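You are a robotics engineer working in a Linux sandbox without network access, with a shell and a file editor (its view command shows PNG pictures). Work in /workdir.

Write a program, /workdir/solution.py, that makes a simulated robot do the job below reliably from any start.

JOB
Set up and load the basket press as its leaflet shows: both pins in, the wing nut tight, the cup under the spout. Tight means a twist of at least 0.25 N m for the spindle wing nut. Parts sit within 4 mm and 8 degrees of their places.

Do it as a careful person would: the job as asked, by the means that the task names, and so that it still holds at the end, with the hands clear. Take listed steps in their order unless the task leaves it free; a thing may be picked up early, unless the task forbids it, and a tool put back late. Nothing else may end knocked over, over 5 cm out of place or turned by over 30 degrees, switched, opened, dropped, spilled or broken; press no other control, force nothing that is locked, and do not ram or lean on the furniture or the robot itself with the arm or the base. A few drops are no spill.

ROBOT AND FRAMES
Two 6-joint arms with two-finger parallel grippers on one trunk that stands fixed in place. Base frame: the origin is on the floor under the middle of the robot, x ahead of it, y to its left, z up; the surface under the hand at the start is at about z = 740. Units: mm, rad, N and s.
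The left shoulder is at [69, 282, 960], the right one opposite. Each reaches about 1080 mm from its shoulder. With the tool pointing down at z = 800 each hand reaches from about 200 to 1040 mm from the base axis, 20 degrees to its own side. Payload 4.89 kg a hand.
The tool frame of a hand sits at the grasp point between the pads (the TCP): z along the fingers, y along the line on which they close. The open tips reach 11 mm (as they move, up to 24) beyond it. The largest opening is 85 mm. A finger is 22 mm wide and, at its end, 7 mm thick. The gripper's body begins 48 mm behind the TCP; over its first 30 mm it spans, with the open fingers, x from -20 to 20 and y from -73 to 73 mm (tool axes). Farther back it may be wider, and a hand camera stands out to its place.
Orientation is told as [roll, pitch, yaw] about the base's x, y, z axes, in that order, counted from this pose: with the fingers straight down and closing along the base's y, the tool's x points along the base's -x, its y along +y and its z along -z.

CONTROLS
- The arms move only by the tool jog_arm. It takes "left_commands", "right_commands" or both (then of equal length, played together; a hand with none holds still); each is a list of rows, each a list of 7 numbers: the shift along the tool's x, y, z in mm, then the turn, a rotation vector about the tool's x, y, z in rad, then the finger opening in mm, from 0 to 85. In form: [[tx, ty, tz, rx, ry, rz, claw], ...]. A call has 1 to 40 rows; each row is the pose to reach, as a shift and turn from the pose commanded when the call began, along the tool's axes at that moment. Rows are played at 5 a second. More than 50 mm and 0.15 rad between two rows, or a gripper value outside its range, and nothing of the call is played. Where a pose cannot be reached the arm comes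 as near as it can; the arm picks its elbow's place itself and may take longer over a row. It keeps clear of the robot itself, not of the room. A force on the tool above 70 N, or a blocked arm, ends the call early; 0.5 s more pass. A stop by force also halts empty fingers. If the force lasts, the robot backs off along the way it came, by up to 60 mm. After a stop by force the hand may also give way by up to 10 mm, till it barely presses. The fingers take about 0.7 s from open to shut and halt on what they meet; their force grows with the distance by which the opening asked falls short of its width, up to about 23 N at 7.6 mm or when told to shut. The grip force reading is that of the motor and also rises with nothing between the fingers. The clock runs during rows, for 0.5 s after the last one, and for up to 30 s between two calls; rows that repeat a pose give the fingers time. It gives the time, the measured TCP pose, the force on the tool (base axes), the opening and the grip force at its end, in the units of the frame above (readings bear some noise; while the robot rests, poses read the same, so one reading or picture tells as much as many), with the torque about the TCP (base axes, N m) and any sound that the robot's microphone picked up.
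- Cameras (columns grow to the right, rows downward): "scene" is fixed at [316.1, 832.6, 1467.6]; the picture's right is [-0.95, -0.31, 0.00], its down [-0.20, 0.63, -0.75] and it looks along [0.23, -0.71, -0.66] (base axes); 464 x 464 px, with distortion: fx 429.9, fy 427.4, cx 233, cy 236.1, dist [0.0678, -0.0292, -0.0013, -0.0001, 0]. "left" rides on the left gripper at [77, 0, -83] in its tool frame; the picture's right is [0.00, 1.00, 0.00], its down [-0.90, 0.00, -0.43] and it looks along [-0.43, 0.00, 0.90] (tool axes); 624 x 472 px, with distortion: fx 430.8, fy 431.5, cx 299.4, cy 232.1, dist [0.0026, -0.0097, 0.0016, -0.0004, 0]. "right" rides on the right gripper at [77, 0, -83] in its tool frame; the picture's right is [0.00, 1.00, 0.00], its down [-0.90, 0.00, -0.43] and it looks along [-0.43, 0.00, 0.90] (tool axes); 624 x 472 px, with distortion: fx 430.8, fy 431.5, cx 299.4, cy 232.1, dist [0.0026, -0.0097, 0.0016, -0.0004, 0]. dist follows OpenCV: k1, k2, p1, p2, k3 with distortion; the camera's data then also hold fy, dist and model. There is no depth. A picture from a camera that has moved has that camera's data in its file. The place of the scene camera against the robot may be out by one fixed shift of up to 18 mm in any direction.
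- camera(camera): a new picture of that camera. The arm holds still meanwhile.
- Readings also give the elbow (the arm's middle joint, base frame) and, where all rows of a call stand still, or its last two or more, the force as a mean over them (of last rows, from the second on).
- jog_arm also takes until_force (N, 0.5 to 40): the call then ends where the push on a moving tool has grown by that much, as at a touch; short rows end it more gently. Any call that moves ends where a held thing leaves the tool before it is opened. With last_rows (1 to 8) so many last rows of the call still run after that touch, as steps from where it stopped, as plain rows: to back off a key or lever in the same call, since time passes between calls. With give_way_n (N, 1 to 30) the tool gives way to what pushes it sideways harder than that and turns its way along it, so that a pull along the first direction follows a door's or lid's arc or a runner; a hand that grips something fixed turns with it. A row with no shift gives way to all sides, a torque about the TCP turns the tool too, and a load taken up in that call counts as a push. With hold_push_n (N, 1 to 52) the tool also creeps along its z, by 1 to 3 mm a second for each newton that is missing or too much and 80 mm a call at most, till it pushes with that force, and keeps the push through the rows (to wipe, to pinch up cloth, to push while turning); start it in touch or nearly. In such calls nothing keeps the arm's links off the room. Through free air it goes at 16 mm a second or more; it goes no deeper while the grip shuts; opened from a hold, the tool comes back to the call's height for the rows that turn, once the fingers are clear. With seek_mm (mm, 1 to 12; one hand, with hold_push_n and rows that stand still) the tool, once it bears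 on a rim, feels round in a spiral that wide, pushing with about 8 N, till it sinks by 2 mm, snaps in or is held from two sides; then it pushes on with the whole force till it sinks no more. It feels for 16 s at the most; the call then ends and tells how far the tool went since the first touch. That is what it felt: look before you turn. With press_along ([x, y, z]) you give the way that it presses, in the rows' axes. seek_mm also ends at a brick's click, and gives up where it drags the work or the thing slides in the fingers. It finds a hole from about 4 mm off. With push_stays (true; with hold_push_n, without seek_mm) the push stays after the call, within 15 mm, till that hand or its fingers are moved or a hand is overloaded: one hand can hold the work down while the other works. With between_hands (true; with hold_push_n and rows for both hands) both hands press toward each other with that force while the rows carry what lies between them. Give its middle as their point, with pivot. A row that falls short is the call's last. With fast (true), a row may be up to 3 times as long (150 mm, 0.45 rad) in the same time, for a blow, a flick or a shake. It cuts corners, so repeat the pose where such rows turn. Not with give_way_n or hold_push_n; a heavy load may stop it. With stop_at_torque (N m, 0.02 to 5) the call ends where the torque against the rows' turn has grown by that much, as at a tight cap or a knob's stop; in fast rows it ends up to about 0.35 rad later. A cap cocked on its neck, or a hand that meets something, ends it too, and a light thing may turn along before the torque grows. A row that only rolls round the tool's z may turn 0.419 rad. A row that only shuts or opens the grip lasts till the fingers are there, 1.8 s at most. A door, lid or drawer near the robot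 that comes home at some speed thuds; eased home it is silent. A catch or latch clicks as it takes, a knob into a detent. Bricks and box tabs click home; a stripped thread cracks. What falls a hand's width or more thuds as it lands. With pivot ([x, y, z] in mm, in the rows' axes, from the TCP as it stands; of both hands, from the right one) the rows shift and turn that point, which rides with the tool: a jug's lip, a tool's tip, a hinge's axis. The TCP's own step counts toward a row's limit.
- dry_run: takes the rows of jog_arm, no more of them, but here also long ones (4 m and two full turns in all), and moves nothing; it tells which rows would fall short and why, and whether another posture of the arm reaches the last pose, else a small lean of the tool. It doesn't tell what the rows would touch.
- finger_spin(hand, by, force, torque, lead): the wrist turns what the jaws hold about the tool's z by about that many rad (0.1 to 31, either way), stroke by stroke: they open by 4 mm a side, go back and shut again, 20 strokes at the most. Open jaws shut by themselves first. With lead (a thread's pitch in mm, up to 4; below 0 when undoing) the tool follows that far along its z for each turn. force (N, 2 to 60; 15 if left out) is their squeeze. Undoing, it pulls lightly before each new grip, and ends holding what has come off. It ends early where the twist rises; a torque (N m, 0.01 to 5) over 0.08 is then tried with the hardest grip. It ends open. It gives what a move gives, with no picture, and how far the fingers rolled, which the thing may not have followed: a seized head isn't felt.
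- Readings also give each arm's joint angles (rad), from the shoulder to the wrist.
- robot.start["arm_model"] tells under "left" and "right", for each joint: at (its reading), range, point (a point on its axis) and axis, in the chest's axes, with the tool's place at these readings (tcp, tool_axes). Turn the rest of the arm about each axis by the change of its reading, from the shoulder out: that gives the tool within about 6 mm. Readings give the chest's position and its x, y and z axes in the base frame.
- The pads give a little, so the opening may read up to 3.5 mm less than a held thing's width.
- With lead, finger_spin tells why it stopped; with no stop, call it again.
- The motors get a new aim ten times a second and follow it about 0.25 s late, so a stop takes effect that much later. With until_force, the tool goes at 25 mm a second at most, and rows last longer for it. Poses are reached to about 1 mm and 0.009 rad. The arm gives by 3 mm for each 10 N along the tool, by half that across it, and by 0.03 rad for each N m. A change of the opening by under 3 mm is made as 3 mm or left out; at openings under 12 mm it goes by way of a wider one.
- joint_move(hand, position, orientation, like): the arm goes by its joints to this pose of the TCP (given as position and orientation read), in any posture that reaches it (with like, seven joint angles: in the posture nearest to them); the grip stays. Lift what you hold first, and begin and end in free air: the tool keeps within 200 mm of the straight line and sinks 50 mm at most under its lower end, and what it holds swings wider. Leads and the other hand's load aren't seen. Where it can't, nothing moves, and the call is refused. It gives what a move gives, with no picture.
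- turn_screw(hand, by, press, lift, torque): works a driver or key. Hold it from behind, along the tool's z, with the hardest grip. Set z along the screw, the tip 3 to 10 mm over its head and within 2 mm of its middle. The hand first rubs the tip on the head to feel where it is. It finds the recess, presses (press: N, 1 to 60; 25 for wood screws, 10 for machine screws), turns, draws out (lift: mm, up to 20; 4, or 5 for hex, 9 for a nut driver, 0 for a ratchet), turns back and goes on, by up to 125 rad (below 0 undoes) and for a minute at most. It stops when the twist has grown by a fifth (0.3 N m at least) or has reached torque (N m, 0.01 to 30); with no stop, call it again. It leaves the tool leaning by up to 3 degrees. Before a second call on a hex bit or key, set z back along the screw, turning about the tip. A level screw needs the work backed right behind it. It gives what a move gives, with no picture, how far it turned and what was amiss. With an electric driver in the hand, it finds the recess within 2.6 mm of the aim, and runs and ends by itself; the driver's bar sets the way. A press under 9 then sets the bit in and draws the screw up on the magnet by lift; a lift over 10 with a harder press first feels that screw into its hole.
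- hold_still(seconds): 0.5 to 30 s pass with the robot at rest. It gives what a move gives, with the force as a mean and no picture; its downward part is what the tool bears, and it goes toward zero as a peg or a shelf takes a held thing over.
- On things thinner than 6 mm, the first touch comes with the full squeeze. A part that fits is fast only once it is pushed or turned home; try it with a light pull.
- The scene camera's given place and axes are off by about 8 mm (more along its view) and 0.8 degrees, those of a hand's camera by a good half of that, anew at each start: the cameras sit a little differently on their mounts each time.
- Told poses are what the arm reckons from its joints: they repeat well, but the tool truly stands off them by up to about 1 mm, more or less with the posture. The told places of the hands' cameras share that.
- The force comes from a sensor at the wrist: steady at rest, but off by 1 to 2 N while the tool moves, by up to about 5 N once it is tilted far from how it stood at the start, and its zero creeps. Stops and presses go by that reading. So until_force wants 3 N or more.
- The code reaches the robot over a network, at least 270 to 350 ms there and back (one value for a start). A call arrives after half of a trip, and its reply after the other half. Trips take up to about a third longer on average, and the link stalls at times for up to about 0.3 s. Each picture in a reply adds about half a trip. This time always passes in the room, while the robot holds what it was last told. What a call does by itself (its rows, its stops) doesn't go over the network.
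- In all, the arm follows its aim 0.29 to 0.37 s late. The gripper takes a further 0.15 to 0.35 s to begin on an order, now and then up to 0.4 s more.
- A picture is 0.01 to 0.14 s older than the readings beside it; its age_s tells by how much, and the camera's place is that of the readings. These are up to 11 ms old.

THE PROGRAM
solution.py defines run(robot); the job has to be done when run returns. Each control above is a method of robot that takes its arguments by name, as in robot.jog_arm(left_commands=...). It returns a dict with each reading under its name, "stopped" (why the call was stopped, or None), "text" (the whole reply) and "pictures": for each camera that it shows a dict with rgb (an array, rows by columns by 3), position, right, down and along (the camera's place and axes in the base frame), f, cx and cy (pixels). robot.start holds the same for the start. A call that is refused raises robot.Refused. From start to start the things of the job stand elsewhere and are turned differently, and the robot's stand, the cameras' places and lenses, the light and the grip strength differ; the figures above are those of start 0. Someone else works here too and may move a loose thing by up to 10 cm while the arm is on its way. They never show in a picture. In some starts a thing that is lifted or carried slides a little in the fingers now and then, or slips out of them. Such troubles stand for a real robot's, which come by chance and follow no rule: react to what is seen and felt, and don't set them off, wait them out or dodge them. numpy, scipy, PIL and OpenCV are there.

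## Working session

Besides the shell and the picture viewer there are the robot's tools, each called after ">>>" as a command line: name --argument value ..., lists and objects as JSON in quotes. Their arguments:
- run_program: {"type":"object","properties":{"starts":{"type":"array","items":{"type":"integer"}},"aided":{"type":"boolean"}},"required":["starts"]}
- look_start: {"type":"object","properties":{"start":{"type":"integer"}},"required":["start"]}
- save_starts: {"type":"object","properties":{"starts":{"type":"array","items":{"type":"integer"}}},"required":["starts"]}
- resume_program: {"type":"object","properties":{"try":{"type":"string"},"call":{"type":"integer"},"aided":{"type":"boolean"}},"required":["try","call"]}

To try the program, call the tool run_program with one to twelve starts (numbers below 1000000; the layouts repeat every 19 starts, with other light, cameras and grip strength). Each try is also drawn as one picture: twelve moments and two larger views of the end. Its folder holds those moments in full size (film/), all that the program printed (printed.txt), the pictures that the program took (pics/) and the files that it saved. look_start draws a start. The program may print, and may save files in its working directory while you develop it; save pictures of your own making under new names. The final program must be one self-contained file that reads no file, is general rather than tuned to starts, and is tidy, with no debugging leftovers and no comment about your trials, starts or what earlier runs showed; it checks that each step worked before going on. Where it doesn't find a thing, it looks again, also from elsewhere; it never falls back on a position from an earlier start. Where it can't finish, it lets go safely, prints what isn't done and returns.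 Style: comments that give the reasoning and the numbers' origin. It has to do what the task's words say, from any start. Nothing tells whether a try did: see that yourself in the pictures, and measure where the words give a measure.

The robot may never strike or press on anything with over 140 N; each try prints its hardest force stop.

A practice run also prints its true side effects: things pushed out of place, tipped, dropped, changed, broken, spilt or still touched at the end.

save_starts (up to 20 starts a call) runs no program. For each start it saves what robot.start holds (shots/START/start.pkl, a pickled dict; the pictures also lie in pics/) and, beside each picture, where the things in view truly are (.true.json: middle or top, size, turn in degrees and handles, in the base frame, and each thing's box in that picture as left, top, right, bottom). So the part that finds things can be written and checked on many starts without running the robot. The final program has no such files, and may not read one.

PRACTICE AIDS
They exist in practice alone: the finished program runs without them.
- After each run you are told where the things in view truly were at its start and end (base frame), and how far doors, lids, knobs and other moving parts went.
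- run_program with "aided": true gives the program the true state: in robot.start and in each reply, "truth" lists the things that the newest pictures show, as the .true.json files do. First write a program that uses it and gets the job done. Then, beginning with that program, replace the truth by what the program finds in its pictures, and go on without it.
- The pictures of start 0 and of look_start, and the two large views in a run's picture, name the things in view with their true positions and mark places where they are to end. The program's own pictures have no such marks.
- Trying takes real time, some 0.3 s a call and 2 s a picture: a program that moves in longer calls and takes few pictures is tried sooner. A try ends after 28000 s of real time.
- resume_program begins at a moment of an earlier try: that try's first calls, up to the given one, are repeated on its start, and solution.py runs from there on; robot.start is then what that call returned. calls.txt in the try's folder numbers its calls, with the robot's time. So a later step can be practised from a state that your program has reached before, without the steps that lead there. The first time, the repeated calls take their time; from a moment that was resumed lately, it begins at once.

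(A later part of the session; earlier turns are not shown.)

```bash
cd /workdir; cat src/j_job.py
```

```text
# --------------------------------------------------------------------------------------
# The job: take each part, bring it to its place, and see that it sits there.
# --------------------------------------------------------------------------------------
class Wrench:
    """A hand that works the nut from straight above, holding its hub between the wings."""
    PITCH = 2.0
    CLEAR = 68.0  # this opening passes round the wings
    TWIST = 0.6  # N m: the 0.25 that is asked for, and twice the reading's chatter on top

    def __init__(self, arm, nut):
        self.arm, self.nut, self.hold = arm, nut, GRASPS[WING_NUT][0].tool
        self.level, self.roll = NUT_LEVEL, 0.0  # the nut's height, and the wrist's last joint

    def tool_at(self, level, roll):
        arm = self.arm
        for turn in (0, np.pi):
            joints = arm.kinematics.solve(arm.world.press.pose @ flat(z=level, yaw=turn) @ self.hold)
            if joints is not None:
                return arm.kinematics.tool(np.r_[joints[:5], -arm.outward * roll])
        raise Trouble("the wing nut is out of reach")

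    def room(self):
        try:
            return min(self.arm.room(self.tool_at(NUT_LEVEL + height, roll), self.CLEAR, [self.nut])
                       for height in (0, HOVER) for roll in np.arange(-1.6, 2.9, 0.4))
        except Trouble:
            return -np.inf

    def rolled(self, end):
        """Rolls from the present one to end; a row that only rolls may take 0.419 rad."""
        return np.linspace(self.roll, end, int(abs(end - self.roll) / 0.4) + 2)[1:]

    def stroke(self):
        """Up to half a turn with the nut; tells whether the twist rose."""
        def level(roll):
            return max(self.level - (roll - self.roll) * self.PITCH / (2 * np.pi), NUT_LEVEL)

        arm = self.arm
        arm.grip(0)
        stopped = arm.send([self.tool_at(level(roll), roll) for roll in self.rolled(np.pi / 2)], stop_at_torque=0.12)
        reached = -arm.outward * arm.joints[5] if stopped else np.pi / 2
        self.level, self.roll = level(reached), reached
        return bool(stopped)

    def pull_tight(self):
        """Turn on in small steps, each held still for a steady reading; tells whether it got tight.

        The hub slips in the pads till the wings bear on the fingers, some 0.45 rad on.
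        """
        arm, twists = self.arm, [0.0]
        while self.roll < 2.85 and min(twists[-2:]) < self.TWIST:
            self.roll += 0.05 if twists[-1] > self.TWIST / 2 else 0.1
            arm.send([self.tool_at(self.level, self.roll)] * 4)
            twists.append(arm.torque[2])
        arm.grip(WIDE)
        arm.send([arm.aim] * 3)
        return min(twists[-2:]) - arm.torque[2] > 0.8 * self.TWIST

    def screw_down(self, seen):
        """Work the nut from where it is seen, in the press's frame; tells whether it got tight."""
        arm, press = self.arm, self.arm.world.press.pose
        self.level = max(seen[2, 3], NUT_LEVEL)
        self.roll = wrap(yaw_of(inv(self.tool_at(self.level, 0)) @ press @ seen @ self.hold), np.pi)
        arm.line(self.tool_at(self.level + 40, self.roll), opening=self.CLEAR)
        tight = False
        if not arm.line(self.tool_at(self.level, self.roll), step=5, until_force=6):
            for _ in range(int(2 * (self.level - NUT_LEVEL) / self.PITCH) + 5):
                if self.stroke():
                    tight = self.pull_tight()
                    break
                arm.grip(self.CLEAR)
                arm.send([self.tool_at(self.level, roll) for roll in self.rolled(-np.pi / 2)])
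                self.roll = -np.pi / 2
        arm.rise(5, 15, 30, 45, 60)
        self.nut.pose = press @ flat(z=self.level)
        return tight


class Job(Bench):
    def __init__(self, robot):
        super().__init__(robot)
        self.places = leaflet()

    # ---- taking and laying down
    def choose(self, place):
        """The move that brings a thing to a place or nearer to it: (method, thing, details)."""
        loose = [thing for thing in self.world.things if thing.kind is place.kind and thing.place in (None, place)]
        if not loose:
            self.search(place.kind)
            return self.choose(place)
        plans = [Plans(self.arms, thing, place, self.free_spots(thing, thing.kind.rest))
                 for thing in [thing for thing in loose if thing.place] or loose]
        least, move = np.inf, None
        for way, method, bound in ((Plans.direct, self.bring, 5), (Plans.way_round, self.move_over, np.inf),
                                   (Plans.hand_over, self.pass_over, np.inf), (Plans.drag, self.drag, np.inf)):
            for plan in plans:
                cost, details = way(plan)
                if cost < least:
                    least, move = cost, (method, plan.thing, details)
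            if least < bound:
                return move
        raise Surprise(plans[0].thing.middle, f"no grasp was found for the {place.kind.name}")

    def approach(self, arm, thing, tool):
        """Hover behind a tool pose, and see where the thing truly lies."""
        hover, views = tool @ flat(z=-HOVER), []
        if thing.kind is BASKET_PIN or slant_of(hover @ arm.mount) > 0.7 or not thing.kind.upright(thing.pose):
            views = self.look_round(arm, thing.middle, 190, 1, (-0.15, 0.2), hover)
        self.park(arm.other)
        arm.travel(hover, WIDE)
        views.append(arm.look())
        if thing.place:
            self.measure(thing.place, views)
        else:
            self.see_again(thing, views)

    def close_on(self, arm, thing, grasp):
        """From behind a grasp, go in and close the fingers."""
        tool = thing.pose @ grasp.tool
        arm.line(tool @ flat(z=-50), step=12, opening=grasp.opening)
        if arm.line(tool, step=5, until_force=6) and gap(arm.tool, tool)[0] > 2.5:
            arm.line(tool @ flat(z=-HOVER))
            raise Surprise(thing.middle, f"the fingers met something on the way to the {thing.kind.name}")
        arm.grip(0)
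        if not grasp.width - 5 < arm.opening < grasp.width + 4:
            arm.grip(grasp.opening)
            arm.line(tool @ flat(z=-HOVER))
            raise Surprise(thing.middle, f"the {thing.kind.name} is not between the pads")
        arm.held, arm.hold, arm.grasp = thing, inv(arm.tool) @ thing.pose, grasp

    def take(self, arm, thing, grasp):
        """Look at a thing once more, grasp it and lift it."""
        self.world.failed.append(grasp)
        self.approach(arm, thing, thing.pose @ grasp.tool)
        if taking_cost(arm, thing, grasp) == np.inf:
            raise Trouble(f"the {thing.kind.name} needs another grasp")
        self.close_on(arm, thing, grasp)
        self.world.failed.pop()
        height = 90
        if thing.place:
            height = max(height, self.world.table + thing.place.above - thing.pose[2, 3])
            arm.line(shifted(arm.aim, self.world.press.pose[:3, :3] @ thing.place.entry + UP), step=3)
            thing.place.thing = thing.place = None
        arm.rise(3, 8, 16, *np.linspace(28, height, int(height / 17)))
        self.see_hold(arm)

    def see_hold(self, arm):
        """Take a picture and fit the held thing in it; returns the view.

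        Its distance from the camera hardly shows and is kept as it was. If it is seen to have
        slid or swung between the pads, it has gone the way that its weight pulls it.
        """
        thing, view = arm.held, arm.look()
        pads = arm.tool @ flat(z=tip_reach(arm.opening) - 8)
        sight = unit(pads[:3, 3] - view.eye)

        def fitted(way, spread):
            x, _, z = way @ pads[:3, :3]
            return fit(thing.shape, thing.pose, [view], spread, axes=pads @ pose(turn=(0, np.arctan2(x, z), 0)))

        still = fitted(sight, (0.8, 0.8, 0.05, 0.015, 0.03, 0.02))
        slid = fitted(-UP, (0.6, 0.8, 6, 0.03, 0.25, 0.05))
        shown = abs((apply(slid[0], thing.shape.middle) - thing.middle) @ np.cross(sight, pads[:3, 1]))
        changed = shown > 1.8 and slid[1] > still[1] - 0.03 or gap(slid[0], still[0])[1] > 0.05 and slid[1] > still[1] + 0.08
        T, support = slid if changed or still[1] < SEEN else still
        if support < SEEN:
            raise Trouble(f"the {thing.kind.name} does not lie in the fingers as it should")
        arm.hold, thing.pose = inv(arm.tool) @ T, T
        return view

    def best_target(self, arm, targets, place=None):
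        """The target to which the held thing is best brought, as it lies in the fingers now."""
        grasp = copy.copy(arm.grasp)
        grasp.tool = inv(arm.hold)
        target = cheapest((0.002 * rank, T, functools.partial(giving_cost, arm, arm.held, grasp, T, place))
                          for rank, T in enumerate(targets))[1]
        if target is None:
            raise Trouble(f"the {arm.held.kind.name} cannot be set down as it is held")
        return target

    def touch_down(self, arm, tool, force=4):
        """Lower the held thing till it stands; returns how much higher than planned that was."""
        arm.line(shifted(tool, -4 * UP), step=2, until_force=force)
        return arm.tool[2, 3] - tool[2, 3]

    def let_go(self, arm, height=60):
        arm.held = None
        arm.grip(arm.grasp.release)
        arm.rise(4, 10, *np.linspace(20, height, int(height / 25) + 1))

    def lay_down(self, arm, target):
        """Set the held thing down on the table."""
        thing = arm.held
        self.park(arm.other)
        arm.travel(shifted(target, 80 * UP) @ inv(arm.hold))
        with contextlib.suppress(Trouble):  # if it cannot be seen, the touch tells the height
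            self.see_hold(arm)
        if not arm.line(shifted(target, 12 * UP) @ inv(arm.hold), step=5, until_force=6):
            self.touch_down(arm, target @ inv(arm.hold))
        self.let_go(arm)
        thing.pose = target

    def put_aside(self, arm):
        """Stand the held thing on bare table, or else lay it down there as the hand has it."""
        thing = arm.held
        try:
            target = self.best_target(arm, self.free_spots(thing, thing.kind.rest))
        except Trouble:
            rest = TOOL_DOWN @ arm.hold
            lowest = min(apply(rest, thing.shape.corners)[:, 2].min(), -tip_reach(arm.opening) - 2)
            self.lay_down(arm, self.best_target(arm, self.free_spots(thing, shifted(rest, -lowest * UP))))
            raise Lost(thing, f"the {thing.kind.name} could not be stood upright") from None
        self.lay_down(arm, target)

    # ---- moves that make a thing easier to take
    def move_over(self, thing, arm, grasp, spot):
        self.take(arm, thing, grasp)
        self.lay_down(arm, self.best_target(arm, [spot] + self.free_spots(thing, thing.kind.rest)))

    def pass_over(self, thing, giver, first, second, meeting):
        """Take a fallen thing, and pass it to the other hand, which stands it on the table."""
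        taker = giver.other
        self.take(giver, thing, first)
        giver.travel(meeting @ inv(giver.hold))
        with contextlib.suppress(Trouble):  # the second camera gives another chance
            self.see_hold(giver)
        taker.travel(thing.pose @ second.tool @ flat(z=-HOVER), WIDE)
        T, support = fit(thing.shape, thing.pose, [giver.look(), taker.look()], (2, 2, 2, 0.05, 0.05, 0.05))
        if support < SEEN:
            raise Trouble(f"the {thing.kind.name} is not seen between the hands")
        giver.hold, thing.pose = inv(giver.tool) @ T, T
        self.close_on(taker, thing, second)
        giver.held = None
        giver.grip(first.opening)
        giver.line(giver.aim @ flat(z=-60), step=10)
        self.put_aside(taker)

    def drag(self, thing, arm, touch, shift):
        """Slide a thing over the table; 6 N on the rubber tips hold better than its underside does."""
        self.approach(arm, thing, thing.pose @ touch)
        tool = thing.pose @ touch
        arm.grip(0)
        arm.line(shifted(tool, 20 * UP), step=12)
        if arm.line(shifted(tool, -5 * UP), step=4, until_force=4):
            arm.send(steps(arm.aim, shifted(arm.aim, shift), 5), hold_push_n=6, press_along=arm.downward())
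            thing.pose = shifted(thing.pose, (arm.tool - tool)[:3, 3] * (1, 1, 0))
        arm.rise(5, 15, 30, 50)
        self.review(thing.middle)

    # ---- setting in
    def set_in(self, arm, place, target):
        """Bring the held thing to its place and let go of it there; returns the tool's pose there."""
        world, thing = self.world, arm.held
        targets = sorted((world.press.pose @ variant for variant in place.variants), key=lambda T: gap(T, target)[1])
        variant = inv(world.press.pose) @ self.best_target(arm, targets, place)

        def tool_at(press, height, entry=1):
            T = release_pose(world, place, press @ shifted(variant, entry * place.entry), arm.hold, arm.grasp.width)
            return shifted(T, height * UP) @ inv(arm.hold)

        def line_up(height):
            views = [self.see_hold(arm)]
            press = self.see_press(views)
            if place.kind is BASKET_PIN:
                for half in self.places[:2]:
                    with contextlib.suppress(Lost):
                        self.measure(half, views)
            self.best_target(arm, [world.press.pose @ variant], place)
            arm.line(tool_at(press, height), step=10)
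            return press

        bottom = apply(tool_at(world.press.pose, 0) @ arm.hold, thing.shape.points)[:, 2].min() - world.table
        above, near = place.above - bottom, max(0.0, place.mouth + 6 - bottom)
        arm.travel(tool_at(world.press.pose, above))
        for _ in range(3):
            try:
                if not arm.line(tool_at(line_up(above), near), step=5, until_force=6):
                    press = line_up(near)
                    if self.seat(arm, place, tool_at(press, 0), tool_at(press, 0, 0)):
                        break
            except Trouble:
                if arm.held:
                    arm.line(shifted(arm.aim, (tool_at(world.press.pose, above) - arm.aim)[2, 3] * UP), step=15)
                raise
            arm.line(shifted(arm.aim, (tool_at(world.press.pose, 0) - arm.aim)[:3, 3] * (1, 1, 0) + 2 * UP), step=3)
            arm.line(tool_at(world.press.pose, above), step=15)
        else:
            raise Surprise(world.press.middle, f"the {place.name} does not go into its place")
        if place.thread:
            self.start_thread(arm)
        tool, thing.place, place.thing = arm.aim, place, thing
        self.let_go(arm, max(60, world.table + place.above + 22 - arm.tool[2, 3]))
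        if not place.thread:
            thing.pose = world.press.pose @ variant
        return tool

    def seat(self, arm, place, beside, tool):
        """The last few mm; tells whether the held thing got to its place."""
        if place.drop:
            return not arm.line(tool, step=3, until_force=5)
        if place.entry.any():
            if arm.line(shifted(beside, 4 * UP), step=2, until_force=5):
                return False
            arm.line(shifted(tool, 4 * UP), step=2, until_force=5)
            tool = shifted(tool, (arm.aim - tool)[:3, 3] * (1, 1, 0))
        if place.kind is BASKET_PIN:
            return self.thread_pin(arm, tool)
        return self.touch_down(arm, tool, 7 if place.mouth == SPINDLE_TOP else 4) < 3

    def thread_pin(self, arm, tool):
        """Lower the held pin through both lugs into the post; tells whether it went in.

        The point goes into each lug's hole where that is seen, and draws the lug along to the next.
        """
        post, path = (tool @ arm.hold)[:3, 3], []
        for half, depths in ((self.places[1], (-4, 6)), (self.places[0], (6, 13.5))):
            holes = apply(half.thing.pose, [(0, -POST_Y, 0), (0, POST_Y, 0)])
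            aside = min((holes - post) * (1, 1, 0), key=np.linalg.norm)
            path += [shifted(tool, aside + (PIN_SHAFT - depth) * UP) for depth in depths]
        path = [arm.aim, *path, shifted(tool, (PIN_SHAFT - 13.5) * UP), shifted(tool, -8 * UP)]
        rows = [T for A, B in zip(path, path[1:]) for T in steps(A, B, 1.5)]
        # The post begins 15 mm down. A pin that is 5 mm into it finds the rest of its way alone;
        # one that meets nothing at all has missed the lugs.
        return bool(arm.send(rows, until_force=7)) and arm.tool[2, 3] - tool[2, 3] < PIN_SHAFT - 20

    def measure(self, place, views):
        """Fit the part in a place against the press; returns its pose in the press's frame."""
        world, thing = self.world, place.thing
        press = self.see_press(views)
        turns = np.arange(10) * np.pi / 10 if place.thread else [0.0]  # the nut's wings may point anywhere
        close, wide = (max((fit(thing.shape, thing.pose @ flat(yaw=turn), views, spread, world.bulk([thing]))
                            for turn in turns), key=lambda pair: pair[1])
                       for spread in ((1.5, 1.5, 0.8, 0.01, 0.01, 0.04), (4, 4, 4, 0.08, 0.08, 0.15)))
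        T, support = wide if wide[1] > close[1] + 0.05 else close
        if support < SEEN:
            raise Lost(thing, f"the {place.name} is not seen in its place")
        thing.pose = world.press.pose @ inv(press) @ T
        return inv(press) @ T

    def sits(self, place, views):
        """Whether a part sits well in its place; a doubt is settled by views from other sides."""
        # The job allows 4 mm and 0.14 rad. The halves have to be closer, for the lugs to meet.
        limits = (2.5, 0.03) if place.kind in HALVES else (4.0, 0.12) if place.drop else (3.0, 0.1)
        with contextlib.suppress(Lost):
            if np.less(place.error(self.measure(place, views)), limits).all():
                return True
        views = views + self.look_at(place.thing.middle, 230, 2)
        return np.less(place.error(self.measure(place, views)), limits).all()

    # ---- the wing nut
    def start_thread(self, arm):
        """Turn the held nut onto the first thread under a light push, so that it stays."""
        axis = self.world.press.pose
        turns = [axis @ flat(yaw=-turn) @ inv(axis) @ arm.aim for turn in np.linspace(0, FIRST_TURN, 12)[1:]]
        arm.send(turns, hold_push_n=4, press_along=arm.downward())

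    def tighten(self, place):
        """Run the nut down and pull it tight; returns views of it."""
        nut = place.thing
        wrenches = [Wrench(arm, nut) for arm in sorted(self.arms, key=lambda arm: gap(arm.tool, nut.pose)[0])]
        wrench = next((wrench for wrench in wrenches if wrench.room() > 1), None)
        if wrench is None:
            raise Stuck("there is no room to turn the wing nut")
        tight = False
        for _ in range(4):
            views = self.visit(wrench.arm, wrench.tool_at(NUT_LEVEL + HOVER, 0))
            if tight:
                return views
            seen = self.measure(place, views)
            if np.hypot(*seen[:2, 3]) > 3.5 or tilt_of(seen) > 0.12:
                raise Trouble("the wing nut is not square on the spindle")
            tight = wrench.screw_down(seen)
        raise Stuck("the wing nut does not come tight")

    # ---- the whole
    def aim_beside_twin(self, place):
        """Aim a bag or board 1 mm clear of the spindle, and 2.5 mm clear of its twin as that lies."""
        outward, turn = 1.0, 0.0
        for twin in self.places:
            if twin.kind is place.kind and twin.thing and twin is not place:
                off = inv(self.world.press.pose @ twin.pose) @ twin.thing.pose
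                # Right in their places the two leave 1.4 mm between them, and 3.4 mm to the wall.
                outward, turn = np.clip(1.1 - off[0, 3], outward, 3.0), np.clip(yaw_of(off), -0.06, 0.06)
        place.variants = [place.pose @ flat(yaw=turn) @ flat(x=outward)]

    def bring(self, thing, arm, grasp, target, place):
        self.take(arm, thing, grasp)
        tool = self.set_in(arm, place, target)
        if not place.thread:
            views = self.visit(arm, tool @ flat(z=-HOVER - 20)) or self.look_at(thing.middle, 230, 1)
            place.done = self.sits(place, views)

    def attempt(self, place):
        """One try at a step of the leaflet; tells whether the step is over."""
        if place.drop:
            self.aim_beside_twin(place)
        if not (place.thread and place.thing):
            method, thing, details = self.choose(place)
            method(thing, *details)
        if place.thread and place.thing:
            place.done = self.sits(place, self.tighten(place))
        return place.done or place.thing and (place.drop or place.thread)

    def fill(self, place):
        """Do a step of the leaflet, and try it anew as long as something goes amiss."""
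        doubts = []  # points round which the table may have changed
        self.world.failed.clear()
        for _ in range(14):
            try:
                for arm in self.arms:
                    if arm.held:
                        self.put_aside(arm)
                while doubts:
                    self.review(doubts.pop())
                if self.attempt(place):
                    return
            except Trouble as trouble:
                print(f"{place.name}: {trouble}")
                if isinstance(trouble, Surprise):
                    doubts.append(trouble.point)
                if isinstance(trouble, Lost):
                    self.world.things.remove(trouble.thing)
                    if trouble.thing.place:
                        trouble.thing.place.thing, trouble.thing.place.done = None, False
        raise Stuck(f"the {place.name} did not get into its place")

    def withdraw(self):
        """Set down what is still held, and take both hands away."""
        for arm in self.arms:
            with contextlib.suppress(Trouble):
                if arm.held:
                    self.put_aside(arm)
            with contextlib.suppress(Trouble):
                if not arm.held:
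                    self.park(arm)


def run(robot):
    job = Job(robot)
    try:
        job.survey()
        for place in job.places:
            job.fill(place)
    except (Stuck, Trouble, robot.Refused) as reason:
        print(f"Stopped: {reason}")
    job.withdraw()
    undone = [place.name for place in job.places if not place.done]
    print("Not done: " + ", ".join(undone) if undone else "The press is set up and loaded.")
```

```bash
cd /workdir; cat src/h_plan.py
```

```text
# --------------------------------------------------------------------------------------
# Planning: where each part goes, the ways to hold it, and the choice among them.
# --------------------------------------------------------------------------------------
HOVER = 85.0  # from this far behind a grasp, the part lies in the middle of the hand's picture
LEANS = np.radians([0, 12, -12, 24, -24, 36, -36, 48, -48])


class Grasp:
    """A way to hold a part: the tool's pose in the part's frame, and the width between the pads."""

    def __init__(self, tool, width, play, cost):
        self.tool, self.width, self.cost = tool, width, cost
        self.opening = min(WIDE, width + 2 * play)  # on the way to the part
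        self.release = min(self.opening, width + 7)


def pinches(spot, axis, width, bite, cost=0.0, leans=LEANS, play=6.0, down=-UP):
    """Grasps from above that close on a spot along an axis, leaning about that axis.

    The pads' lowest corner ends bite mm under the spot; a leaning pad meets the spot near that
    corner. Spot, axis and the way down are given in the part's frame.
    """
    frame = pose(spot)
    across = unit(np.cross(axis, down))
    frame[:3, :3] = np.c_[across, axis, np.cross(across, axis)]
    grasps = []
    for lean in leans:
        aside = 9.6 * np.sin(lean)
        depth = (bite - (11 - abs(aside)) * abs(np.sin(lean))) / np.cos(lean)
        tool = frame @ pose(turn=(0, lean, 0)) @ pose((aside, 0, depth - tip_reach(width)))
        grasps += [Grasp(tool @ flat(yaw=flip), width, play, cost + 1.5 * lean ** 2) for flip in (0, np.pi)]
    return grasps


ROUND = [level(k * np.pi / 12) for k in range(12)]
STAVE_GAPS = {k: level(k * np.pi / 10) for k in range(-4, 5)}

# The grasps with which upright parts go into the press.
# A half is held by its wall, at a gap between two staves, so that each pad lies on both.
HALF_GRASPS = [grasp for k in range(-3, 4) for bite, cost in ((12, 0), (6, 0.5))
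               for grasp in pinches(56.3 * STAVE_GAPS[k] + (HALF_HEIGHT - 9) * UP, STAVE_GAPS[k],
                                    7.5, bite, cost + 0.06 * k * k, LEANS[:7], play=7)]
GRASPS = {
    BLACK_HALF: HALF_GRASPS,
    SILVER_HALF: HALF_GRASPS,
    # Bags and boards are held across, beside the notch, where the inner finger clears the spindle.
    MASH_BAG: [grasp for y in (-26, -22, 22, 26)
               for grasp in pinches((24.5, y, BAG_HEIGHT - 12), X, 46, 9, 0.1 * (abs(y) - 22), play=8)],
    HALF_MOON: [grasp for y in (-26, -22, 22, 26) for grasp in pinches((25, y, 8), X, 48, 6, 0.1 * (abs(y) - 22))],
    PRESS_BLOCK: pinches((0, 0, 15), X, 73.4, 7) + [
        grasp for x in (-24, 0, 24) for grasp in pinches((x, 0, 16), Y, 21.4, 8, 0.3 + abs(x) / 50)],
    THRUST_PLATE: [grasp for axis in ROUND for grasp in pinches((0, 0, 16), axis, 32, 5.5)],
    WING_NUT: pinches((0, 0, 13), Y, 28.4, 8) + pinches((0, 0, 14), X, 59.2, 7, 0.5),
    # Held near the pads' edge, the cup goes under the spout with 7 mm more room for the hand.
    MUST_CUP: [grasp for axis in ROUND for grasp in pinches((0, 0, 30), axis, 47, 8)] + [
        grasp for axis in ROUND for side in (-7, 7)
        for grasp in pinches(30 * UP + side * np.cross(UP, axis), axis, 47, 10, 1.5, leans=(0.08 * np.sign(side),))],
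    # A pin lies flat and has to stand: the hand's leans before and after add up to a right angle.
    BASKET_PIN: pinches((0, 0, 10), Y, 14, 5.5, down=X,
                        leans=np.radians([0, 10, -10, 20, -20, 27, -27, 34, -34, 45, -45, 54, -54])),
}

# All the lines on which a part can be pinched at all, as (spot, axis, width): for one that is
# hemmed in or has fallen over.
HALF_LINES = ([(56.3 * axis + z * UP, axis, 7.5) for axis in STAVE_GAPS.values() for z in (7, 36, 65)]
              + [(56.3 * axis + 36 * UP, UP, 71.6) for axis in STAVE_GAPS.values()])
LINES = {
    BLACK_HALF: HALF_LINES,
    SILVER_HALF: HALF_LINES,
    MASH_BAG: [((24.5, y, z), X, 48) for y in (-22, 0, 22) for z in (13, 26, 39)]
    + [((x, y, 26), UP, BAG_HEIGHT) for x, y in ((16, 0), (34, 0), (22, -25), (22, 25))],
    HALF_MOON: [((25, y, 7), level(turn), 50) for y in (-12, 0, 12) for turn in (-0.3, 0, 0.3)]
    + [((x, y, 7), UP, BOARD_HEIGHT) for x, y in ((17, 0), (40, 0), (12, -30), (12, 30))],
    PRESS_BLOCK: [((0, 0, 13), X, 73.4)] + [((x, 0, 13), axis, width) for x in (-28, 0, 28)
                                            for axis, width in ((Y, 21.4), (UP, BLOCK_HEIGHT))],
    THRUST_PLATE: [((0, 0, z), axis, width) for axis in ROUND for z, width in ((16, 32), (4.5, 67.8))]
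    + [(side * 28 * axis + 4 * UP, UP, 8.2) for axis in ROUND[::2] for side in (-1, 1)],
    WING_NUT: [((0, 0, 11), axis, 28.4) for axis in ROUND[4:9]] + [((0, 0, 14), X, 59.2), ((0, 0, 11), UP, 22)]
    + [((x, 0, 14), Y, 7.6) for x in (-27, 27)],
    MUST_CUP: [((0, 0, z), axis, width) for axis in ROUND for z, width in ((12, 44), (30, 47))] + [((0, 0, 21), UP, 41.5)],
    BASKET_PIN: [((0, 0, z), level(np.pi / 2 + turn), width) for turn in (-0.2, 0, 0.2)
                 for z, width in ((22, 14), (10, 14), (-2, 14), (-14, 5.8), (-26, 5.8))]
    + [((0, y, -7), UP, PIN_SHAFT + PIN_HEAD) for y in (-6, 0, 6)],
}


def spare_grasps(thing, table):
    """Grasps on all of a thing's lines that are level enough as it lies now."""
    down, grasps = -thing.pose[2, :3], []
    for (spot, axis, width), play in itertools.product(LINES[thing.kind], (5.5, 3.2)):
        slope = abs(down @ axis)
        # The lower finger's outer edge stays 1.3 mm over the table.
        room = apply(thing.pose, spot)[2] - table - 1.3 - (width / 2 + play + 7) * slope
        for bite in {min(room, 9.0), min(room, 4.0)}:
            if slope < 0.6 and bite > 1.5:
                grasps += pinches(spot, axis, width, bite, 0.1 * (15 - bite - play) + slope, play=play, down=down)
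    return grasps


class Place:
    """Where a part belongs, in the press's frame.

    mouth: the height from which on the part has to be well lined up.
    above: the height from which it comes straight down.
    drop: the fingers do not fit into the basket beside this part, so they let go at its rim.
    entry: the part comes down that far to the side of its place and then moves in.
    thread: the part is let go that far above its place, and then screwed down.
    """

    def __init__(self, name, kind, T, mouth, above=SPINDLE_TOP + 18, drop=False, entry=(0, 0, 0), thread=0.0):
        self.name, self.kind, self.pose, self.mouth, self.above = name, kind, T, mouth, above
        self.drop, self.entry, self.thread = drop, np.array(entry, float), thread
        self.free_turn = kind is BASKET_PIN or kind is WING_NUT or not kind.repeats
        count = 24 if self.free_turn else kind.repeats
        self.variants = [T @ flat(z=thread, yaw=2 * np.pi * k / count) for k in range(count)]
        self.thing, self.done = None, False

    def error(self, T):
        """How far the middle of a part at T is from its place (mm), and how far it is turned (rad)."""
        D, middle = inv(self.pose) @ T, self.kind.shape.middle
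        turn = 0.0 if self.free_turn else wrap(yaw_of(D), 2 * np.pi / self.kind.repeats)
        return np.linalg.norm(apply(D, middle) - middle), np.hypot(turn, tilt_of(D))


BOARD_LEVEL = FLOOR + BAG_HEIGHT
BLOCK_LEVEL = BOARD_LEVEL + BOARD_HEIGHT
PLATE_LEVEL = BLOCK_LEVEL + BLOCK_HEIGHT
NUT_LEVEL = PLATE_LEVEL + PLATE_HEIGHT
FIRST_TURN = 1.5  # the nut is turned this far onto the thread before it is let go


def leaflet():
    """The leaflet's steps in their order. The back of the press is its side away from the spout."""
    sides = (("back", 0), ("front", np.pi))
    return [
        Place("black-hooped half", BLACK_HALF, flat(z=FLOOR), FLOOR + 3),
        # The halves meet with hardly a gap, and the tray leaves 8 mm round them.
        Place("silver-hooped half", SILVER_HALF, flat(z=FLOOR, yaw=np.pi), FLOOR + 3, entry=(-4, 0, 0)),
        *(Place(f"{name} pin", BASKET_PIN, flat(0, y, FLOOR + SILVER_LUG_TOP), FLOOR + SILVER_LUG_TOP)
          for name, y in (("first", -POST_Y), ("second", POST_Y))),
        *(Place(f"{name} mash bag", MASH_BAG, flat(z=FLOOR, yaw=yaw), RIM, drop=True) for name, yaw in sides),
        *(Place(f"{name} board", HALF_MOON, flat(z=BOARD_LEVEL, yaw=yaw), RIM, drop=True) for name, yaw in sides),
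        *(Place(f"{name} block", PRESS_BLOCK, flat(0, y, BLOCK_LEVEL), RIM) for name, y in (("first", 20), ("second", -20))),
        Place("thrust plate", THRUST_PLATE, flat(z=PLATE_LEVEL), SPINDLE_TOP),
        Place("wing nut", WING_NUT, flat(z=NUT_LEVEL), SPINDLE_TOP, thread=SPINDLE_TOP - 4 - NUT_LEVEL),
        # The spout overhangs the cup's rim by 9 mm.
        Place("cup", MUST_CUP, flat(CUP_X, 0, CUP_LEVEL), CUP_LEVEL, above=82, entry=(-15, 0, 0))]


def tightness(room):
    """What a clearance costs: nothing from 8 mm on, and under 1 mm it will not do."""
    return np.inf if room < 1 else max(0.0, 8 - room) ** 2 / 16


def strain(arm, T):
    """What a posture costs: a nearly straight elbow or a wrist near its end leaves no way to correct."""
    joints = arm.kinematics.solve(T, slack=0.12)
    if joints is None:
        return np.inf
    return 2 * max(0.0, 0.7 - joints[2]) + max(0.0, abs(joints[5]) - 2.4) + max(0.0, abs(joints[4] - np.pi / 2) - 0.7)


def slant_of(T):
    """How far the z axis of a tool or camera is from pointing straight down."""
    return np.pi - tilt_of(T)


def taking_cost(arm, thing, grasp):
    """The cost of taking a thing where it lies."""
    tool = thing.pose @ grasp.tool
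    cost = strain(arm, tool) + 2 * max(0.0, slant_of(tool @ arm.mount) - 0.5) ** 2  # steep views measure best
    cost += 2 * arm.world.failed.count(grasp)
    for T, opening, ignore in ((tool, grasp.opening, ()), (tool, grasp.width, (thing,)),
                               (tool @ flat(z=-25), grasp.opening, ()), (tool @ flat(z=-55), grasp.opening, ()),
                               (tool @ flat(z=-HOVER), WIDE, ()), (shifted(tool, 40 * UP), grasp.width, (thing,)),
                               (shifted(tool, 100 * UP), grasp.width, (thing,))):
        if cost < np.inf:
            cost += tightness(arm.room(T, opening, ignore) + 3 * (T is not tool))
    return cost


def release_pose(world, place, target, hold, width):
    """The pose at which a part is let go that lies at hold in the tool's frame."""
    if place is None or not place.drop:
        return target
    tips = apply(target @ inv(hold), gripper_balls(round(width))[:, :3])[:, 2].min()
    return shifted(target, max(0.0, world.press.pose[2, 3] + RIM + 1.5 - tips) * UP)


def giving_cost(arm, thing, grasp, target, place=None):
    """The cost of bringing a thing down to a pose, in the press or on the table."""
    world = arm.world
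    tool = release_pose(world, place, target, inv(grasp.tool), grasp.width) @ grasp.tool
    ignore = [thing]
    if place and place.drop:
        ignore += [other for other in world.things if other.place and other.kind in HALVES]
    rise = max(60.0, world.table + place.above + 2 - target[2, 3]) if place else 100.0
    cost = strain(arm, tool) + 0.03 * (tool[2, 3] - (target @ grasp.tool)[2, 3])
    stations = [shifted(tool, height * UP) for height in (0, 25, rise)]
    if place and place.kind is BASKET_PIN:
        # From some 28 degrees off the pin's axis the camera sees the point past the head, and
        # sees it shift against the hole whichever way.
        sight = unit((tool @ arm.mount)[:3, 3] - target[:3, 3])
        cost += 8 * (np.arccos(sight[2]) - 0.5) ** 2
    if place and place.entry.any():
        stations += [shifted(T, world.press.pose[:3, :3] @ place.entry) for T in stations]
    if place and place.thread:
        stations += [target @ flat(z=z, yaw=-turn) @ grasp.tool
                  for z, turn in ((0, FIRST_TURN / 2), (0, FIRST_TURN), (60, FIRST_TURN))]
    for T in stations:
        if cost < np.inf:
            cost += tightness(arm.room(T, grasp.release, ignore) + 3 * (T[2, 3] > tool[2, 3] + 1))
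    return cost


def cheapest(options, best=(np.inf, None)):
    """The (cost, choice) that costs least, of (least cost, choice, function that gives the rest)."""
    for least, choice, rest in sorted(options, key=lambda option: option[0]):
        if least < best[0]:
            best = min(best, (least + rest(), choice), key=lambda pair: pair[0])
    return best


def usable(holds, cost_of):
    """The (cost, arm, grasp) that can be done, the cheapest first."""
    costs = [(grasp.cost + cost_of(arm, grasp), arm, grasp) for arm, grasp in holds]
    return sorted((entry for entry in costs if entry[0] < np.inf), key=lambda entry: entry[0])


def hands_apart(first, second):
    """Whether a second hand can come to a part that the first one holds, and the first one leave."""
    stations = [(0, first.opening, 0, second.opening), (0, first.width, 0, second.width),
                (0, first.width, 25, second.opening), (0, first.width, 50, WIDE), (0, first.width, HOVER, WIDE),
                (25, first.opening, 0, second.width), (50, first.opening, 0, second.width)]
    # The fingers' points lie 5 mm apart, so less than that may already be a touch.
    return all(ball_gap(moved(first.tool @ flat(z=-back), gripper_balls(round(opening))),
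                        moved(second.tool @ flat(z=-away), gripper_balls(round(other)))) > 6
               for back, opening, away, other in stations)


def meeting_pose(giver, thing, first, second):
    """A pose of the thing in the air at which both arms can hold it, or None."""
    taker = giver.other

    def rest(T):
        stations = [(giver, T @ first.tool @ flat(z=-back)) for back in (0, 60)]
        stations += [(taker, T @ second.tool @ flat(z=-back)) for back in (0, HOVER)]
        if min(arm.room(tool, WIDE, [thing]) for arm, tool in stations) < 20:
            return np.inf
        joints = [arm.kinematics.solve(tool) for arm, tool in stations]
        near = min(ball_gap(np.vstack(giver.kinematics.balls(joints[0])), taker.body(joints[2])),
                   ball_gap(np.vstack(taker.kinematics.balls(joints[2])), giver.body(joints[0])))
        return 0.0 if near > 25 else np.inf

    rng = np.random.default_rng(2)
    poses = [pose(rng.uniform((420, -200, 180), (700, 200, 400)) + giver.world.table * UP, turn)
             for turn in Rotation.random(1500, 3).as_rotvec()]
    return cheapest((strain(giver, T @ first.tool) + strain(taker, T @ second.tool) + slant_of(T @ second.tool) / 4,
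                     T, functools.partial(rest, T)) for T in poses)[1]


class Plans:
    """The ways to get a thing to a place or nearer to it. Each gives its (cost, details)."""

    def __init__(self, arms, thing, place, spots):
        self.arms, self.thing, self.place, self.spots = arms, thing, place, spots
        self.world = arms[0].world
        self.targets = [self.world.press.pose @ variant for variant in place.variants]
        self.holds = list(itertools.product(arms, GRASPS[thing.kind]))

    def takings(self):
        spare = itertools.product(self.arms, spare_grasps(self.thing, self.world.table))
        return usable([*self.holds, *spare], lambda arm, grasp: taking_cost(arm, self.thing, grasp))

    def givings(self):
        return usable(self.holds, lambda arm, grasp: min(giving_cost(arm, self.thing, grasp, T, self.place)
                                                         for T in self.targets))

    def onward_cost(self, T, options):
        """What the cheapest of some (cost, arm, grasp) would cost if the thing lay at T."""
        start, self.thing.pose = self.thing.pose, T
        cost = cheapest((cost, arm, functools.partial(taking_cost, arm, self.thing, grasp))
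                        for cost, arm, grasp in options)[0]
        self.thing.pose = start
        return cost

    def direct(self):
        """In one go: (arm, grasp, target, place)."""
        thing, place, best = self.thing, self.place, (np.inf, None)
        for arm, grasp in sorted(self.holds, key=lambda hold: hold[1].cost):
            if grasp.cost < best[0]:
                cost = grasp.cost + taking_cost(arm, thing, grasp)
                best = cheapest(((cost, (arm, grasp, T, place), functools.partial(giving_cost, arm, thing, grasp, T, place))
                                 for T in self.targets), best)
        return best

    def way_round(self):
        """Lay it down upright where a direct move can follow: (arm, grasp, spot)."""
        firsts = [entry for entry in self.takings if slant_of(self.thing.kind.rest @ entry[2].tool) < 1.0]
        best = (np.inf, None)
        for T in self.spots if firsts and self.givings else ():
            cost, details = cheapest((cost, (arm, grasp, T), functools.partial(giving_cost, arm, self.thing, grasp, T))
                                     for cost, arm, grasp in firsts)
            if cost + self.givings[0][0] < best[0]:
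                best = min(best, (cost + self.onward_cost(T, self.givings), details), key=lambda pair: pair[0])
            if best[0] < firsts[0][0] + self.givings[0][0] + 1.5:
                break
        return best[0] + 0.5, best[1]

    def hand_over(self):
        """Set a fallen part upright by passing it to the other hand: (arm, grasp, other's grasp, pose)."""
        kind = self.thing.kind
        seconds = sorted((grasp for grasp in GRASPS[kind] if slant_of(kind.rest @ grasp.tool) < 0.5),
                         key=lambda grasp: grasp.cost)
        for cost, arm, first in [] if kind.upright(self.thing.pose) else self.takings[:60]:
            for second in itertools.islice((grasp for grasp in seconds if hands_apart(first, grasp)), 2):
                T = meeting_pose(arm, self.thing, first, second)
                if T is not None:
                    return cost + 6, (arm, first, second, T)
        return np.inf, None

    def drag(self):
        """Slide a low part under the shut fingertips to where it can be grasped: (arm, touch, shift)."""
        thing, world = self.thing, self.world
        top = apply(thing.pose, thing.shape.corners)[:, 2].max()
        if top > world.table + 30:  # a taller one would tip over
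            return np.inf, None
        # The tips may press anywhere well within its outline.
        spots = thing.middle + [(0, 0, 0), *(30 * level(k * np.pi / 6) for k in range(12))]
        spots = spots[(thing.shape.distance(apply(inv(thing.pose), spots)) < -6) | (np.arange(13) == 0)]
        touches = [flat(x, y, top, heading) @ TOOL_DOWN @ pose(turn=(0, lean, 0)) @ pose((11 * np.sign(lean), 0, -tip_reach(0)))
                   for x, y, _ in spots for heading in np.arange(24) * np.pi / 12 for lean in (0, -0.35, 0.35, -0.65, 0.65, -0.9, 0.9)]

        def touching_cost(arm, T):
            return strain(arm, T) + sum(tightness(arm.room(shifted(T, height * UP), 0, [thing])) for height in (0, 50))

        starts = [(touching_cost(arm, T) + tightness(arm.room(T @ flat(z=-HOVER), WIDE)), arm, T)
                  for arm in self.arms for T in touches]
        starts = [start for start in starts if start[0] < np.inf]
        holds = [(grasp.cost, arm, grasp) for arm, grasp in self.holds]
        for distance, heading in itertools.product((40, 80, 120, 160, 200), np.arange(24) * np.pi / 12):
            way = np.linspace(0, distance, distance // 20 + 1)[1:, None] * level(heading)
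            swept = np.vstack([moved(shifted(thing.pose, shift), thing.balls()) for shift in way])
            if starts and world.clearance(swept, [thing]) > 8 and world.bare_room(swept[:, :3]).min() > 0:
                cost = self.onward_cost(shifted(thing.pose, way[-1]), holds)
                if cost < 3:
                    cost, details = cheapest(
                        (least, (arm, inv(thing.pose) @ T, way[-1]),
                         lambda arm=arm, T=T: max(touching_cost(arm, shifted(T, shift)) for shift in way))
                        for least, arm, T in starts)
                    if details:
                        return cost + 8, details
        return np.inf, None
```

```bash
cd /workdir; cat src/g_arm.py
```

```text
# --------------------------------------------------------------------------------------
# Moving: what stands in the way, and arms that go round it.
# --------------------------------------------------------------------------------------
FAR = 40.0  # clearances are only worked out up to this
TRAVEL_MARGIN = 15.0


class Trouble(Exception):
    """A step did not work out; the caller may try it another way."""


class Stuck(Exception):
    """The job cannot go on."""


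class Surprise(Trouble):
    """The hand felt something else than it should have, near a point."""

    def __init__(self, point, message):
        super().__init__(message)
        self.point = point


class Lost(Surprise):
    """A thing is no longer where it was thought to be."""

    def __init__(self, thing, message):
        super().__init__(thing.middle, message)
        self.thing = thing


class Thing:
    """Something on the table, with the pose at which it was last seen or left."""

    def __init__(self, shape, T, kind=None, margin=0.0):
        self.shape, self.pose, self.kind, self.margin = shape, T, kind, margin
        self.place = None  # the place in the press that it fills

    @property
    def middle(self):
        return apply(self.pose, self.shape.middle)

    def balls(self):
        points = self.shape.points[::len(self.shape.points) // 200 + 1]
        return np.c_[points, np.zeros(len(points))]


def moved(T, balls):
    return np.c_[apply(T, balls[:, :3]), balls[:, 3]]


def ball_gap(a, b):
    return (cdist(a[:, :3], b[:, :3]) - a[:, 3:] - b[:, 3]).min()


class World:
    def __init__(self, table):
        self.table = table
        self.unseen = 290.0  # till the table is surveyed, anything may stand a leaflet high on it
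        self.things, self.press = [], None
        self.floor_plan = None  # places on the table, and the room that clutter leaves round each
        self.failed = []  # the grasps that did not work

    def bare_room(self, points):
        """How far points are from the table's edge and from all on it that is not of the kit."""
        places, room = self.floor_plan
        cells = (points[:, :2] - places[0, 0, :2]) / (places[1, 1, :2] - places[0, 0, :2])
        return ndimage.map_coordinates(room, cells.T, order=0)

    def headroom(self, balls):
        """The least height of the balls over the table, and over what may lie on it unseen."""
        over = balls[:, 0] > 200  # the shoulders stay behind this, and no part lies there
        return min((balls[over, 2] - balls[over, 3]).min(initial=np.inf) - self.table - self.unseen, FAR)

    def clearance(self, balls, ignore=()):
        """The least distance of the balls from the things on the table."""
        points, radii = balls[:, :3], balls[:, 3]
        least = FAR
        for thing in self.things:
            if thing not in ignore:
                near = np.linalg.norm(points - thing.middle, axis=1) - radii < thing.shape.radius + FAR
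                if near.any():
                    distance = thing.shape.distance(apply(inv(thing.pose), points[near]))
                    least = min(least, (distance - radii[near]).min() - thing.margin)
        return least

    def bulk(self, ignore=()):
        return [(thing.shape, thing.pose) for thing in self.things if thing not in ignore]


class Arm:
    def __init__(self, robot, side, world):
        self.robot, self.side, self.world = robot, side, world
        self.outward = 1 if side == "left" else -1
        chest = pose(robot.start["chest position"])
        chest[:3, :3] = np.array(robot.start["chest axes"]).T
        self.kinematics = Kinematics(robot.start["arm_model"][side], chest, self.outward)
        self.lens, self.other = Lens(), None
        self.held, self.hold, self.grasp = None, None, None  # hold: its pose in the tool's frame
        self.note(robot.start)
        self.told_aim, self.asked_opening = self.told, WIDE  # what was last commanded
        self.mount = inv(self.told) @ View(robot.start["pictures"][side], self.lens, self.screws).told

    # ---- readings and pictures
    def note(self, reply):
        def reading(name):
            return np.array(reply[f"{self.side}_{name}"], float)

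        self.told = pose(reading("position"), Rotation.from_euler("xyz", reading("orientation")).as_rotvec()) @ TOOL_DOWN
        self.joints = reading("joint angles")[[0, 1, 3, 4, 5, 6]]
        self.screws = self.kinematics.screws(self.joints)
        self.force, self.torque = reading("force"), reading("wrist_torque")
        self.opening, self.squeeze = float(reading("opening")), float(reading("grasp_force"))
        self.stopped = reply["stopped"]
        if self.held:
            self.held.pose = self.tool @ self.hold

    @property
    def tool(self):
        return self.lens.correction(self.screws) @ self.told

    @property
    def aim(self):
        return self.lens.correction(self.screws) @ self.told_aim

    def fingers(self):
        return [(FINGER, self.tool @ T) for T in finger_poses(min(self.opening, WIDE))]

    def look(self):
        picture = self.robot.camera(camera=self.side)["pictures"][self.side]
        return View(picture, self.lens, self.screws, self.fingers() + self.other.fingers())

    def aimed(self, target, distance, heading=0.0, slant=0.0):
        """The tool pose from which the camera sees the target, slanting by that much toward heading."""
        camera = flat(*target, heading) @ pose(turn=(0, -slant, 0)) @ TOOL_DOWN @ flat(z=-distance, yaw=np.pi / 2)
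        return camera @ inv(self.mount @ self.lens.offset)

    def downward(self):
        """The way down, along the tool's axes."""
        return [float(-part) for part in self.aim[2, :3]]

    # ---- plain moves
    def send(self, poses, opening=None, **options):
        """Play tool poses as rows; returns why it stopped early, if it did."""
        if opening is not None:
            self.asked_opening = float(np.clip(opening, 0, WIDE))
        poses = list(poses)
        while poses:
            rows = []
            while poses and len(rows) < 40:
                step = inv(self.aim) @ poses[0]
                if rows and np.linalg.norm(turn_of(step)) > 3.1416:  # a rotation vector wraps at pi
                    break
                rows.append([*map(float, step[:3, 3]), *map(float, turn_of(step)), self.asked_opening])
                last = self.told_aim @ pose(rows[-1][:3], rows[-1][3:6])
                poses.pop(0)
            reply = self.robot.jog_arm(**{f"{self.side}_commands": rows}, **options)
            self.note(reply)
            self.other.note(reply)
            self.told_aim = self.told if self.stopped or "hold_push_n" in options else last
            if self.held and self.opening < self.grasp.width / 2:
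                thing, self.held = self.held, None
                raise Lost(thing, f"the {thing.kind.name} slipped out of the fingers")
            if self.stopped:
                break
        return self.stopped

    def line(self, goal, step=25.0, opening=None, **options):
        return self.send(steps(self.aim, goal, step), opening, **options)

    def rise(self, *heights):
        """Go straight up through these heights, one row each."""
        self.send([shifted(self.aim, height * UP) for height in heights])

    def grip(self, opening):
        self.send([self.aim] * 2, opening)

    # ---- planned moves
    def body(self, joints):
        """The arm and its hand as balls, for the other arm to keep off."""
        hand = moved(self.kinematics.tool(joints), gripper_balls(round(self.opening)))
        return np.vstack([*self.kinematics.balls(joints), hand[::2]])

    def clearance(self, path, gripper):
        """The least clearance along a list of joint angles: from things and arms, and from the table."""
        other, balls, least = self.other.body(self.other.joints), [], FAR
        for joints in path:
            wrist, tube, links = self.kinematics.balls(joints)
            hand = moved(self.kinematics.tool(joints), gripper)
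            balls.append(np.vstack([hand, wrist, tube, links]))
            least = min(least, ball_gap(hand[hand[:, 3] > 8], np.vstack([tube, links])), ball_gap(balls[-1], other))
        balls = np.vstack(balls)
        return np.array([min(least, self.world.clearance(balls, [self.held])), self.world.headroom(balls)])

    def room(self, T, opening, ignore=()):
        """The clearance at one tool pose, as if the other arm were away; the tips may near the table."""
        world, joints = self.world, self.kinematics.solve(T, slack=0.12)
        hand = moved(T, gripper_balls(round(opening)))
        if joints is None or hand[:, 2].min() < world.table + 0.4:
            return -np.inf
        wrist, tube, links = self.kinematics.balls(joints)
        bulky = hand[hand[:, 3] > 8]
        # The smooth tube is 38 mm in radius: at a pinch its margin can be spent.
        near_tube = world.clearance(tube, ignore)
        return min(ball_gap(bulky, np.vstack([tube, links])) - 10, max(near_tube, (near_tube + 21) / 4),
                   world.headroom(np.vstack([bulky, wrist, links])),
                   world.clearance(np.vstack([hand, wrist, links]), ignore))

    def sweep(self, start, end, step, turn):
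        """Joint angles from start to end, so close that the tool moves by step and turn at most."""
        tools = [self.kinematics.tool(joints) for joints in np.linspace(start, end, 7)]
        count = 6 * max(max(d / step, a / turn) for d, a in map(gap, tools, tools[1:]))
        return np.linspace(start, end, int(count) + 2)

    def route(self, goal, opening):
        """A short chain of joint angles to the goal that keeps clear of everything."""
        solve = self.kinematics.solve
        gripper = gripper_balls(round(self.opening))
        if self.held:
            gripper = np.vstack([gripper, moved(self.hold, self.held.balls())])
        elif abs(opening - self.opening) > 5:
            gripper = np.vstack([gripper, gripper_balls(round(opening))])
        ends = [self.joints, solve(goal, slack=0.0)]
        if ends[1] is None:
            raise Trouble("a pose lies out of reach")
        # A leg that begins or ends in a tight place may stay as tight.
        margins = [np.minimum(TRAVEL_MARGIN, self.clearance([end], gripper) - 1) for end in ends]
        if margins[1].min() < -5:
            raise Trouble("a pose is not clear")
        nodes, blocked, free = list(ends), set(), set()
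        rng = np.random.default_rng(1)
        for scatter in (0, 0.15, 0.3, 0.5):
            # Waypoints: raised, and where the reach gives out drawn in toward the shoulder.
            for share, rise in itertools.product((0, 0.5, 1), (50, 110, 180, 260, 340)):
                T = self.kinematics.tool(ends[0] + share * (ends[1] - ends[0]) + rng.normal(size=6) * scatter)
                back = unit((self.kinematics.base - T[:3, 3]) * (1, 1, 0))
                options = (solve(shifted(T, rise * UP + pull * back)) for pull in (0, 60, 130, 220))
                joints = next((option for option in options if option is not None), None)
                if joints is not None and self.clearance([joints], gripper).min() > TRAVEL_MARGIN:
                    nodes.append(joints)
            places = np.array([self.kinematics.tool(joints)[:3, 3] for joints in nodes])
            costs = cdist(places, places) + 60 * cdist(nodes, nodes) + 30
            if margins[0][1] < 0:  # a hand that is down among unseen things leaves upward
                blocked |= {(0, k) for k in np.flatnonzero(unit(places - places[0])[:, 2] < 0.6)}
            while chain := cheapest_chain(costs, blocked):
                for leg in zip(chain, chain[1:]):
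                    if leg not in free:
                        margin = np.min([(TRAVEL_MARGIN,) * 2] + [margins[k] for k in leg if k < 2], axis=0)
                        path = self.sweep(nodes[leg[0]], nodes[leg[1]], 15, 0.12)
                        if (self.clearance(path, gripper) < margin).any():
                            blocked.add(leg)
                            break
                        free.add(leg)
                else:
                    return [nodes[k] for k in chain]
        raise Trouble("no clear way")

    def travel(self, goal, opening=None):
        # Rows count from the commanded pose, which is not told after a stop. In free air the
        # reading stands for it.
        self.told_aim = self.told
        opening = self.asked_opening if opening is None else opening
        chain = self.route(goal, opening)
        step = 30 if self.held else 45  # a row may be 50 mm and 0.15 rad
        path = np.vstack([self.sweep(a, b, step, 0.13)[1:] for a, b in zip(chain, chain[1:])])
        poses = [self.aim] + [self.kinematics.tool(joints) for joints in path]
        # Ease in and out.
        poses = [between(poses[0], poses[1], 0.35)] + poses[1:-1] + [between(poses[-2], goal, 0.7), goal, goal]
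        self.send(poses, opening)
        if self.stopped or gap(self.tool, goal)[0] > 12:
            raise Trouble(f"the {self.side} arm did not get there ({self.stopped})")
        self.told_aim = self.told


def cheapest_chain(costs, blocked):
    """Dijkstra from node 0 to node 1, leaving out the blocked legs."""
    queue, done = [(0.0, (0,))], set()
    while queue:
        cost, chain = heapq.heappop(queue)
        here = chain[-1]
        if here == 1:
            return chain
        if here not in done:
            done.add(here)
            for there in range(len(costs)):
                if there not in done and (here, there) not in blocked:
                    heapq.heappush(queue, (cost + costs[here, there], chain + (there,)))
    return None
```

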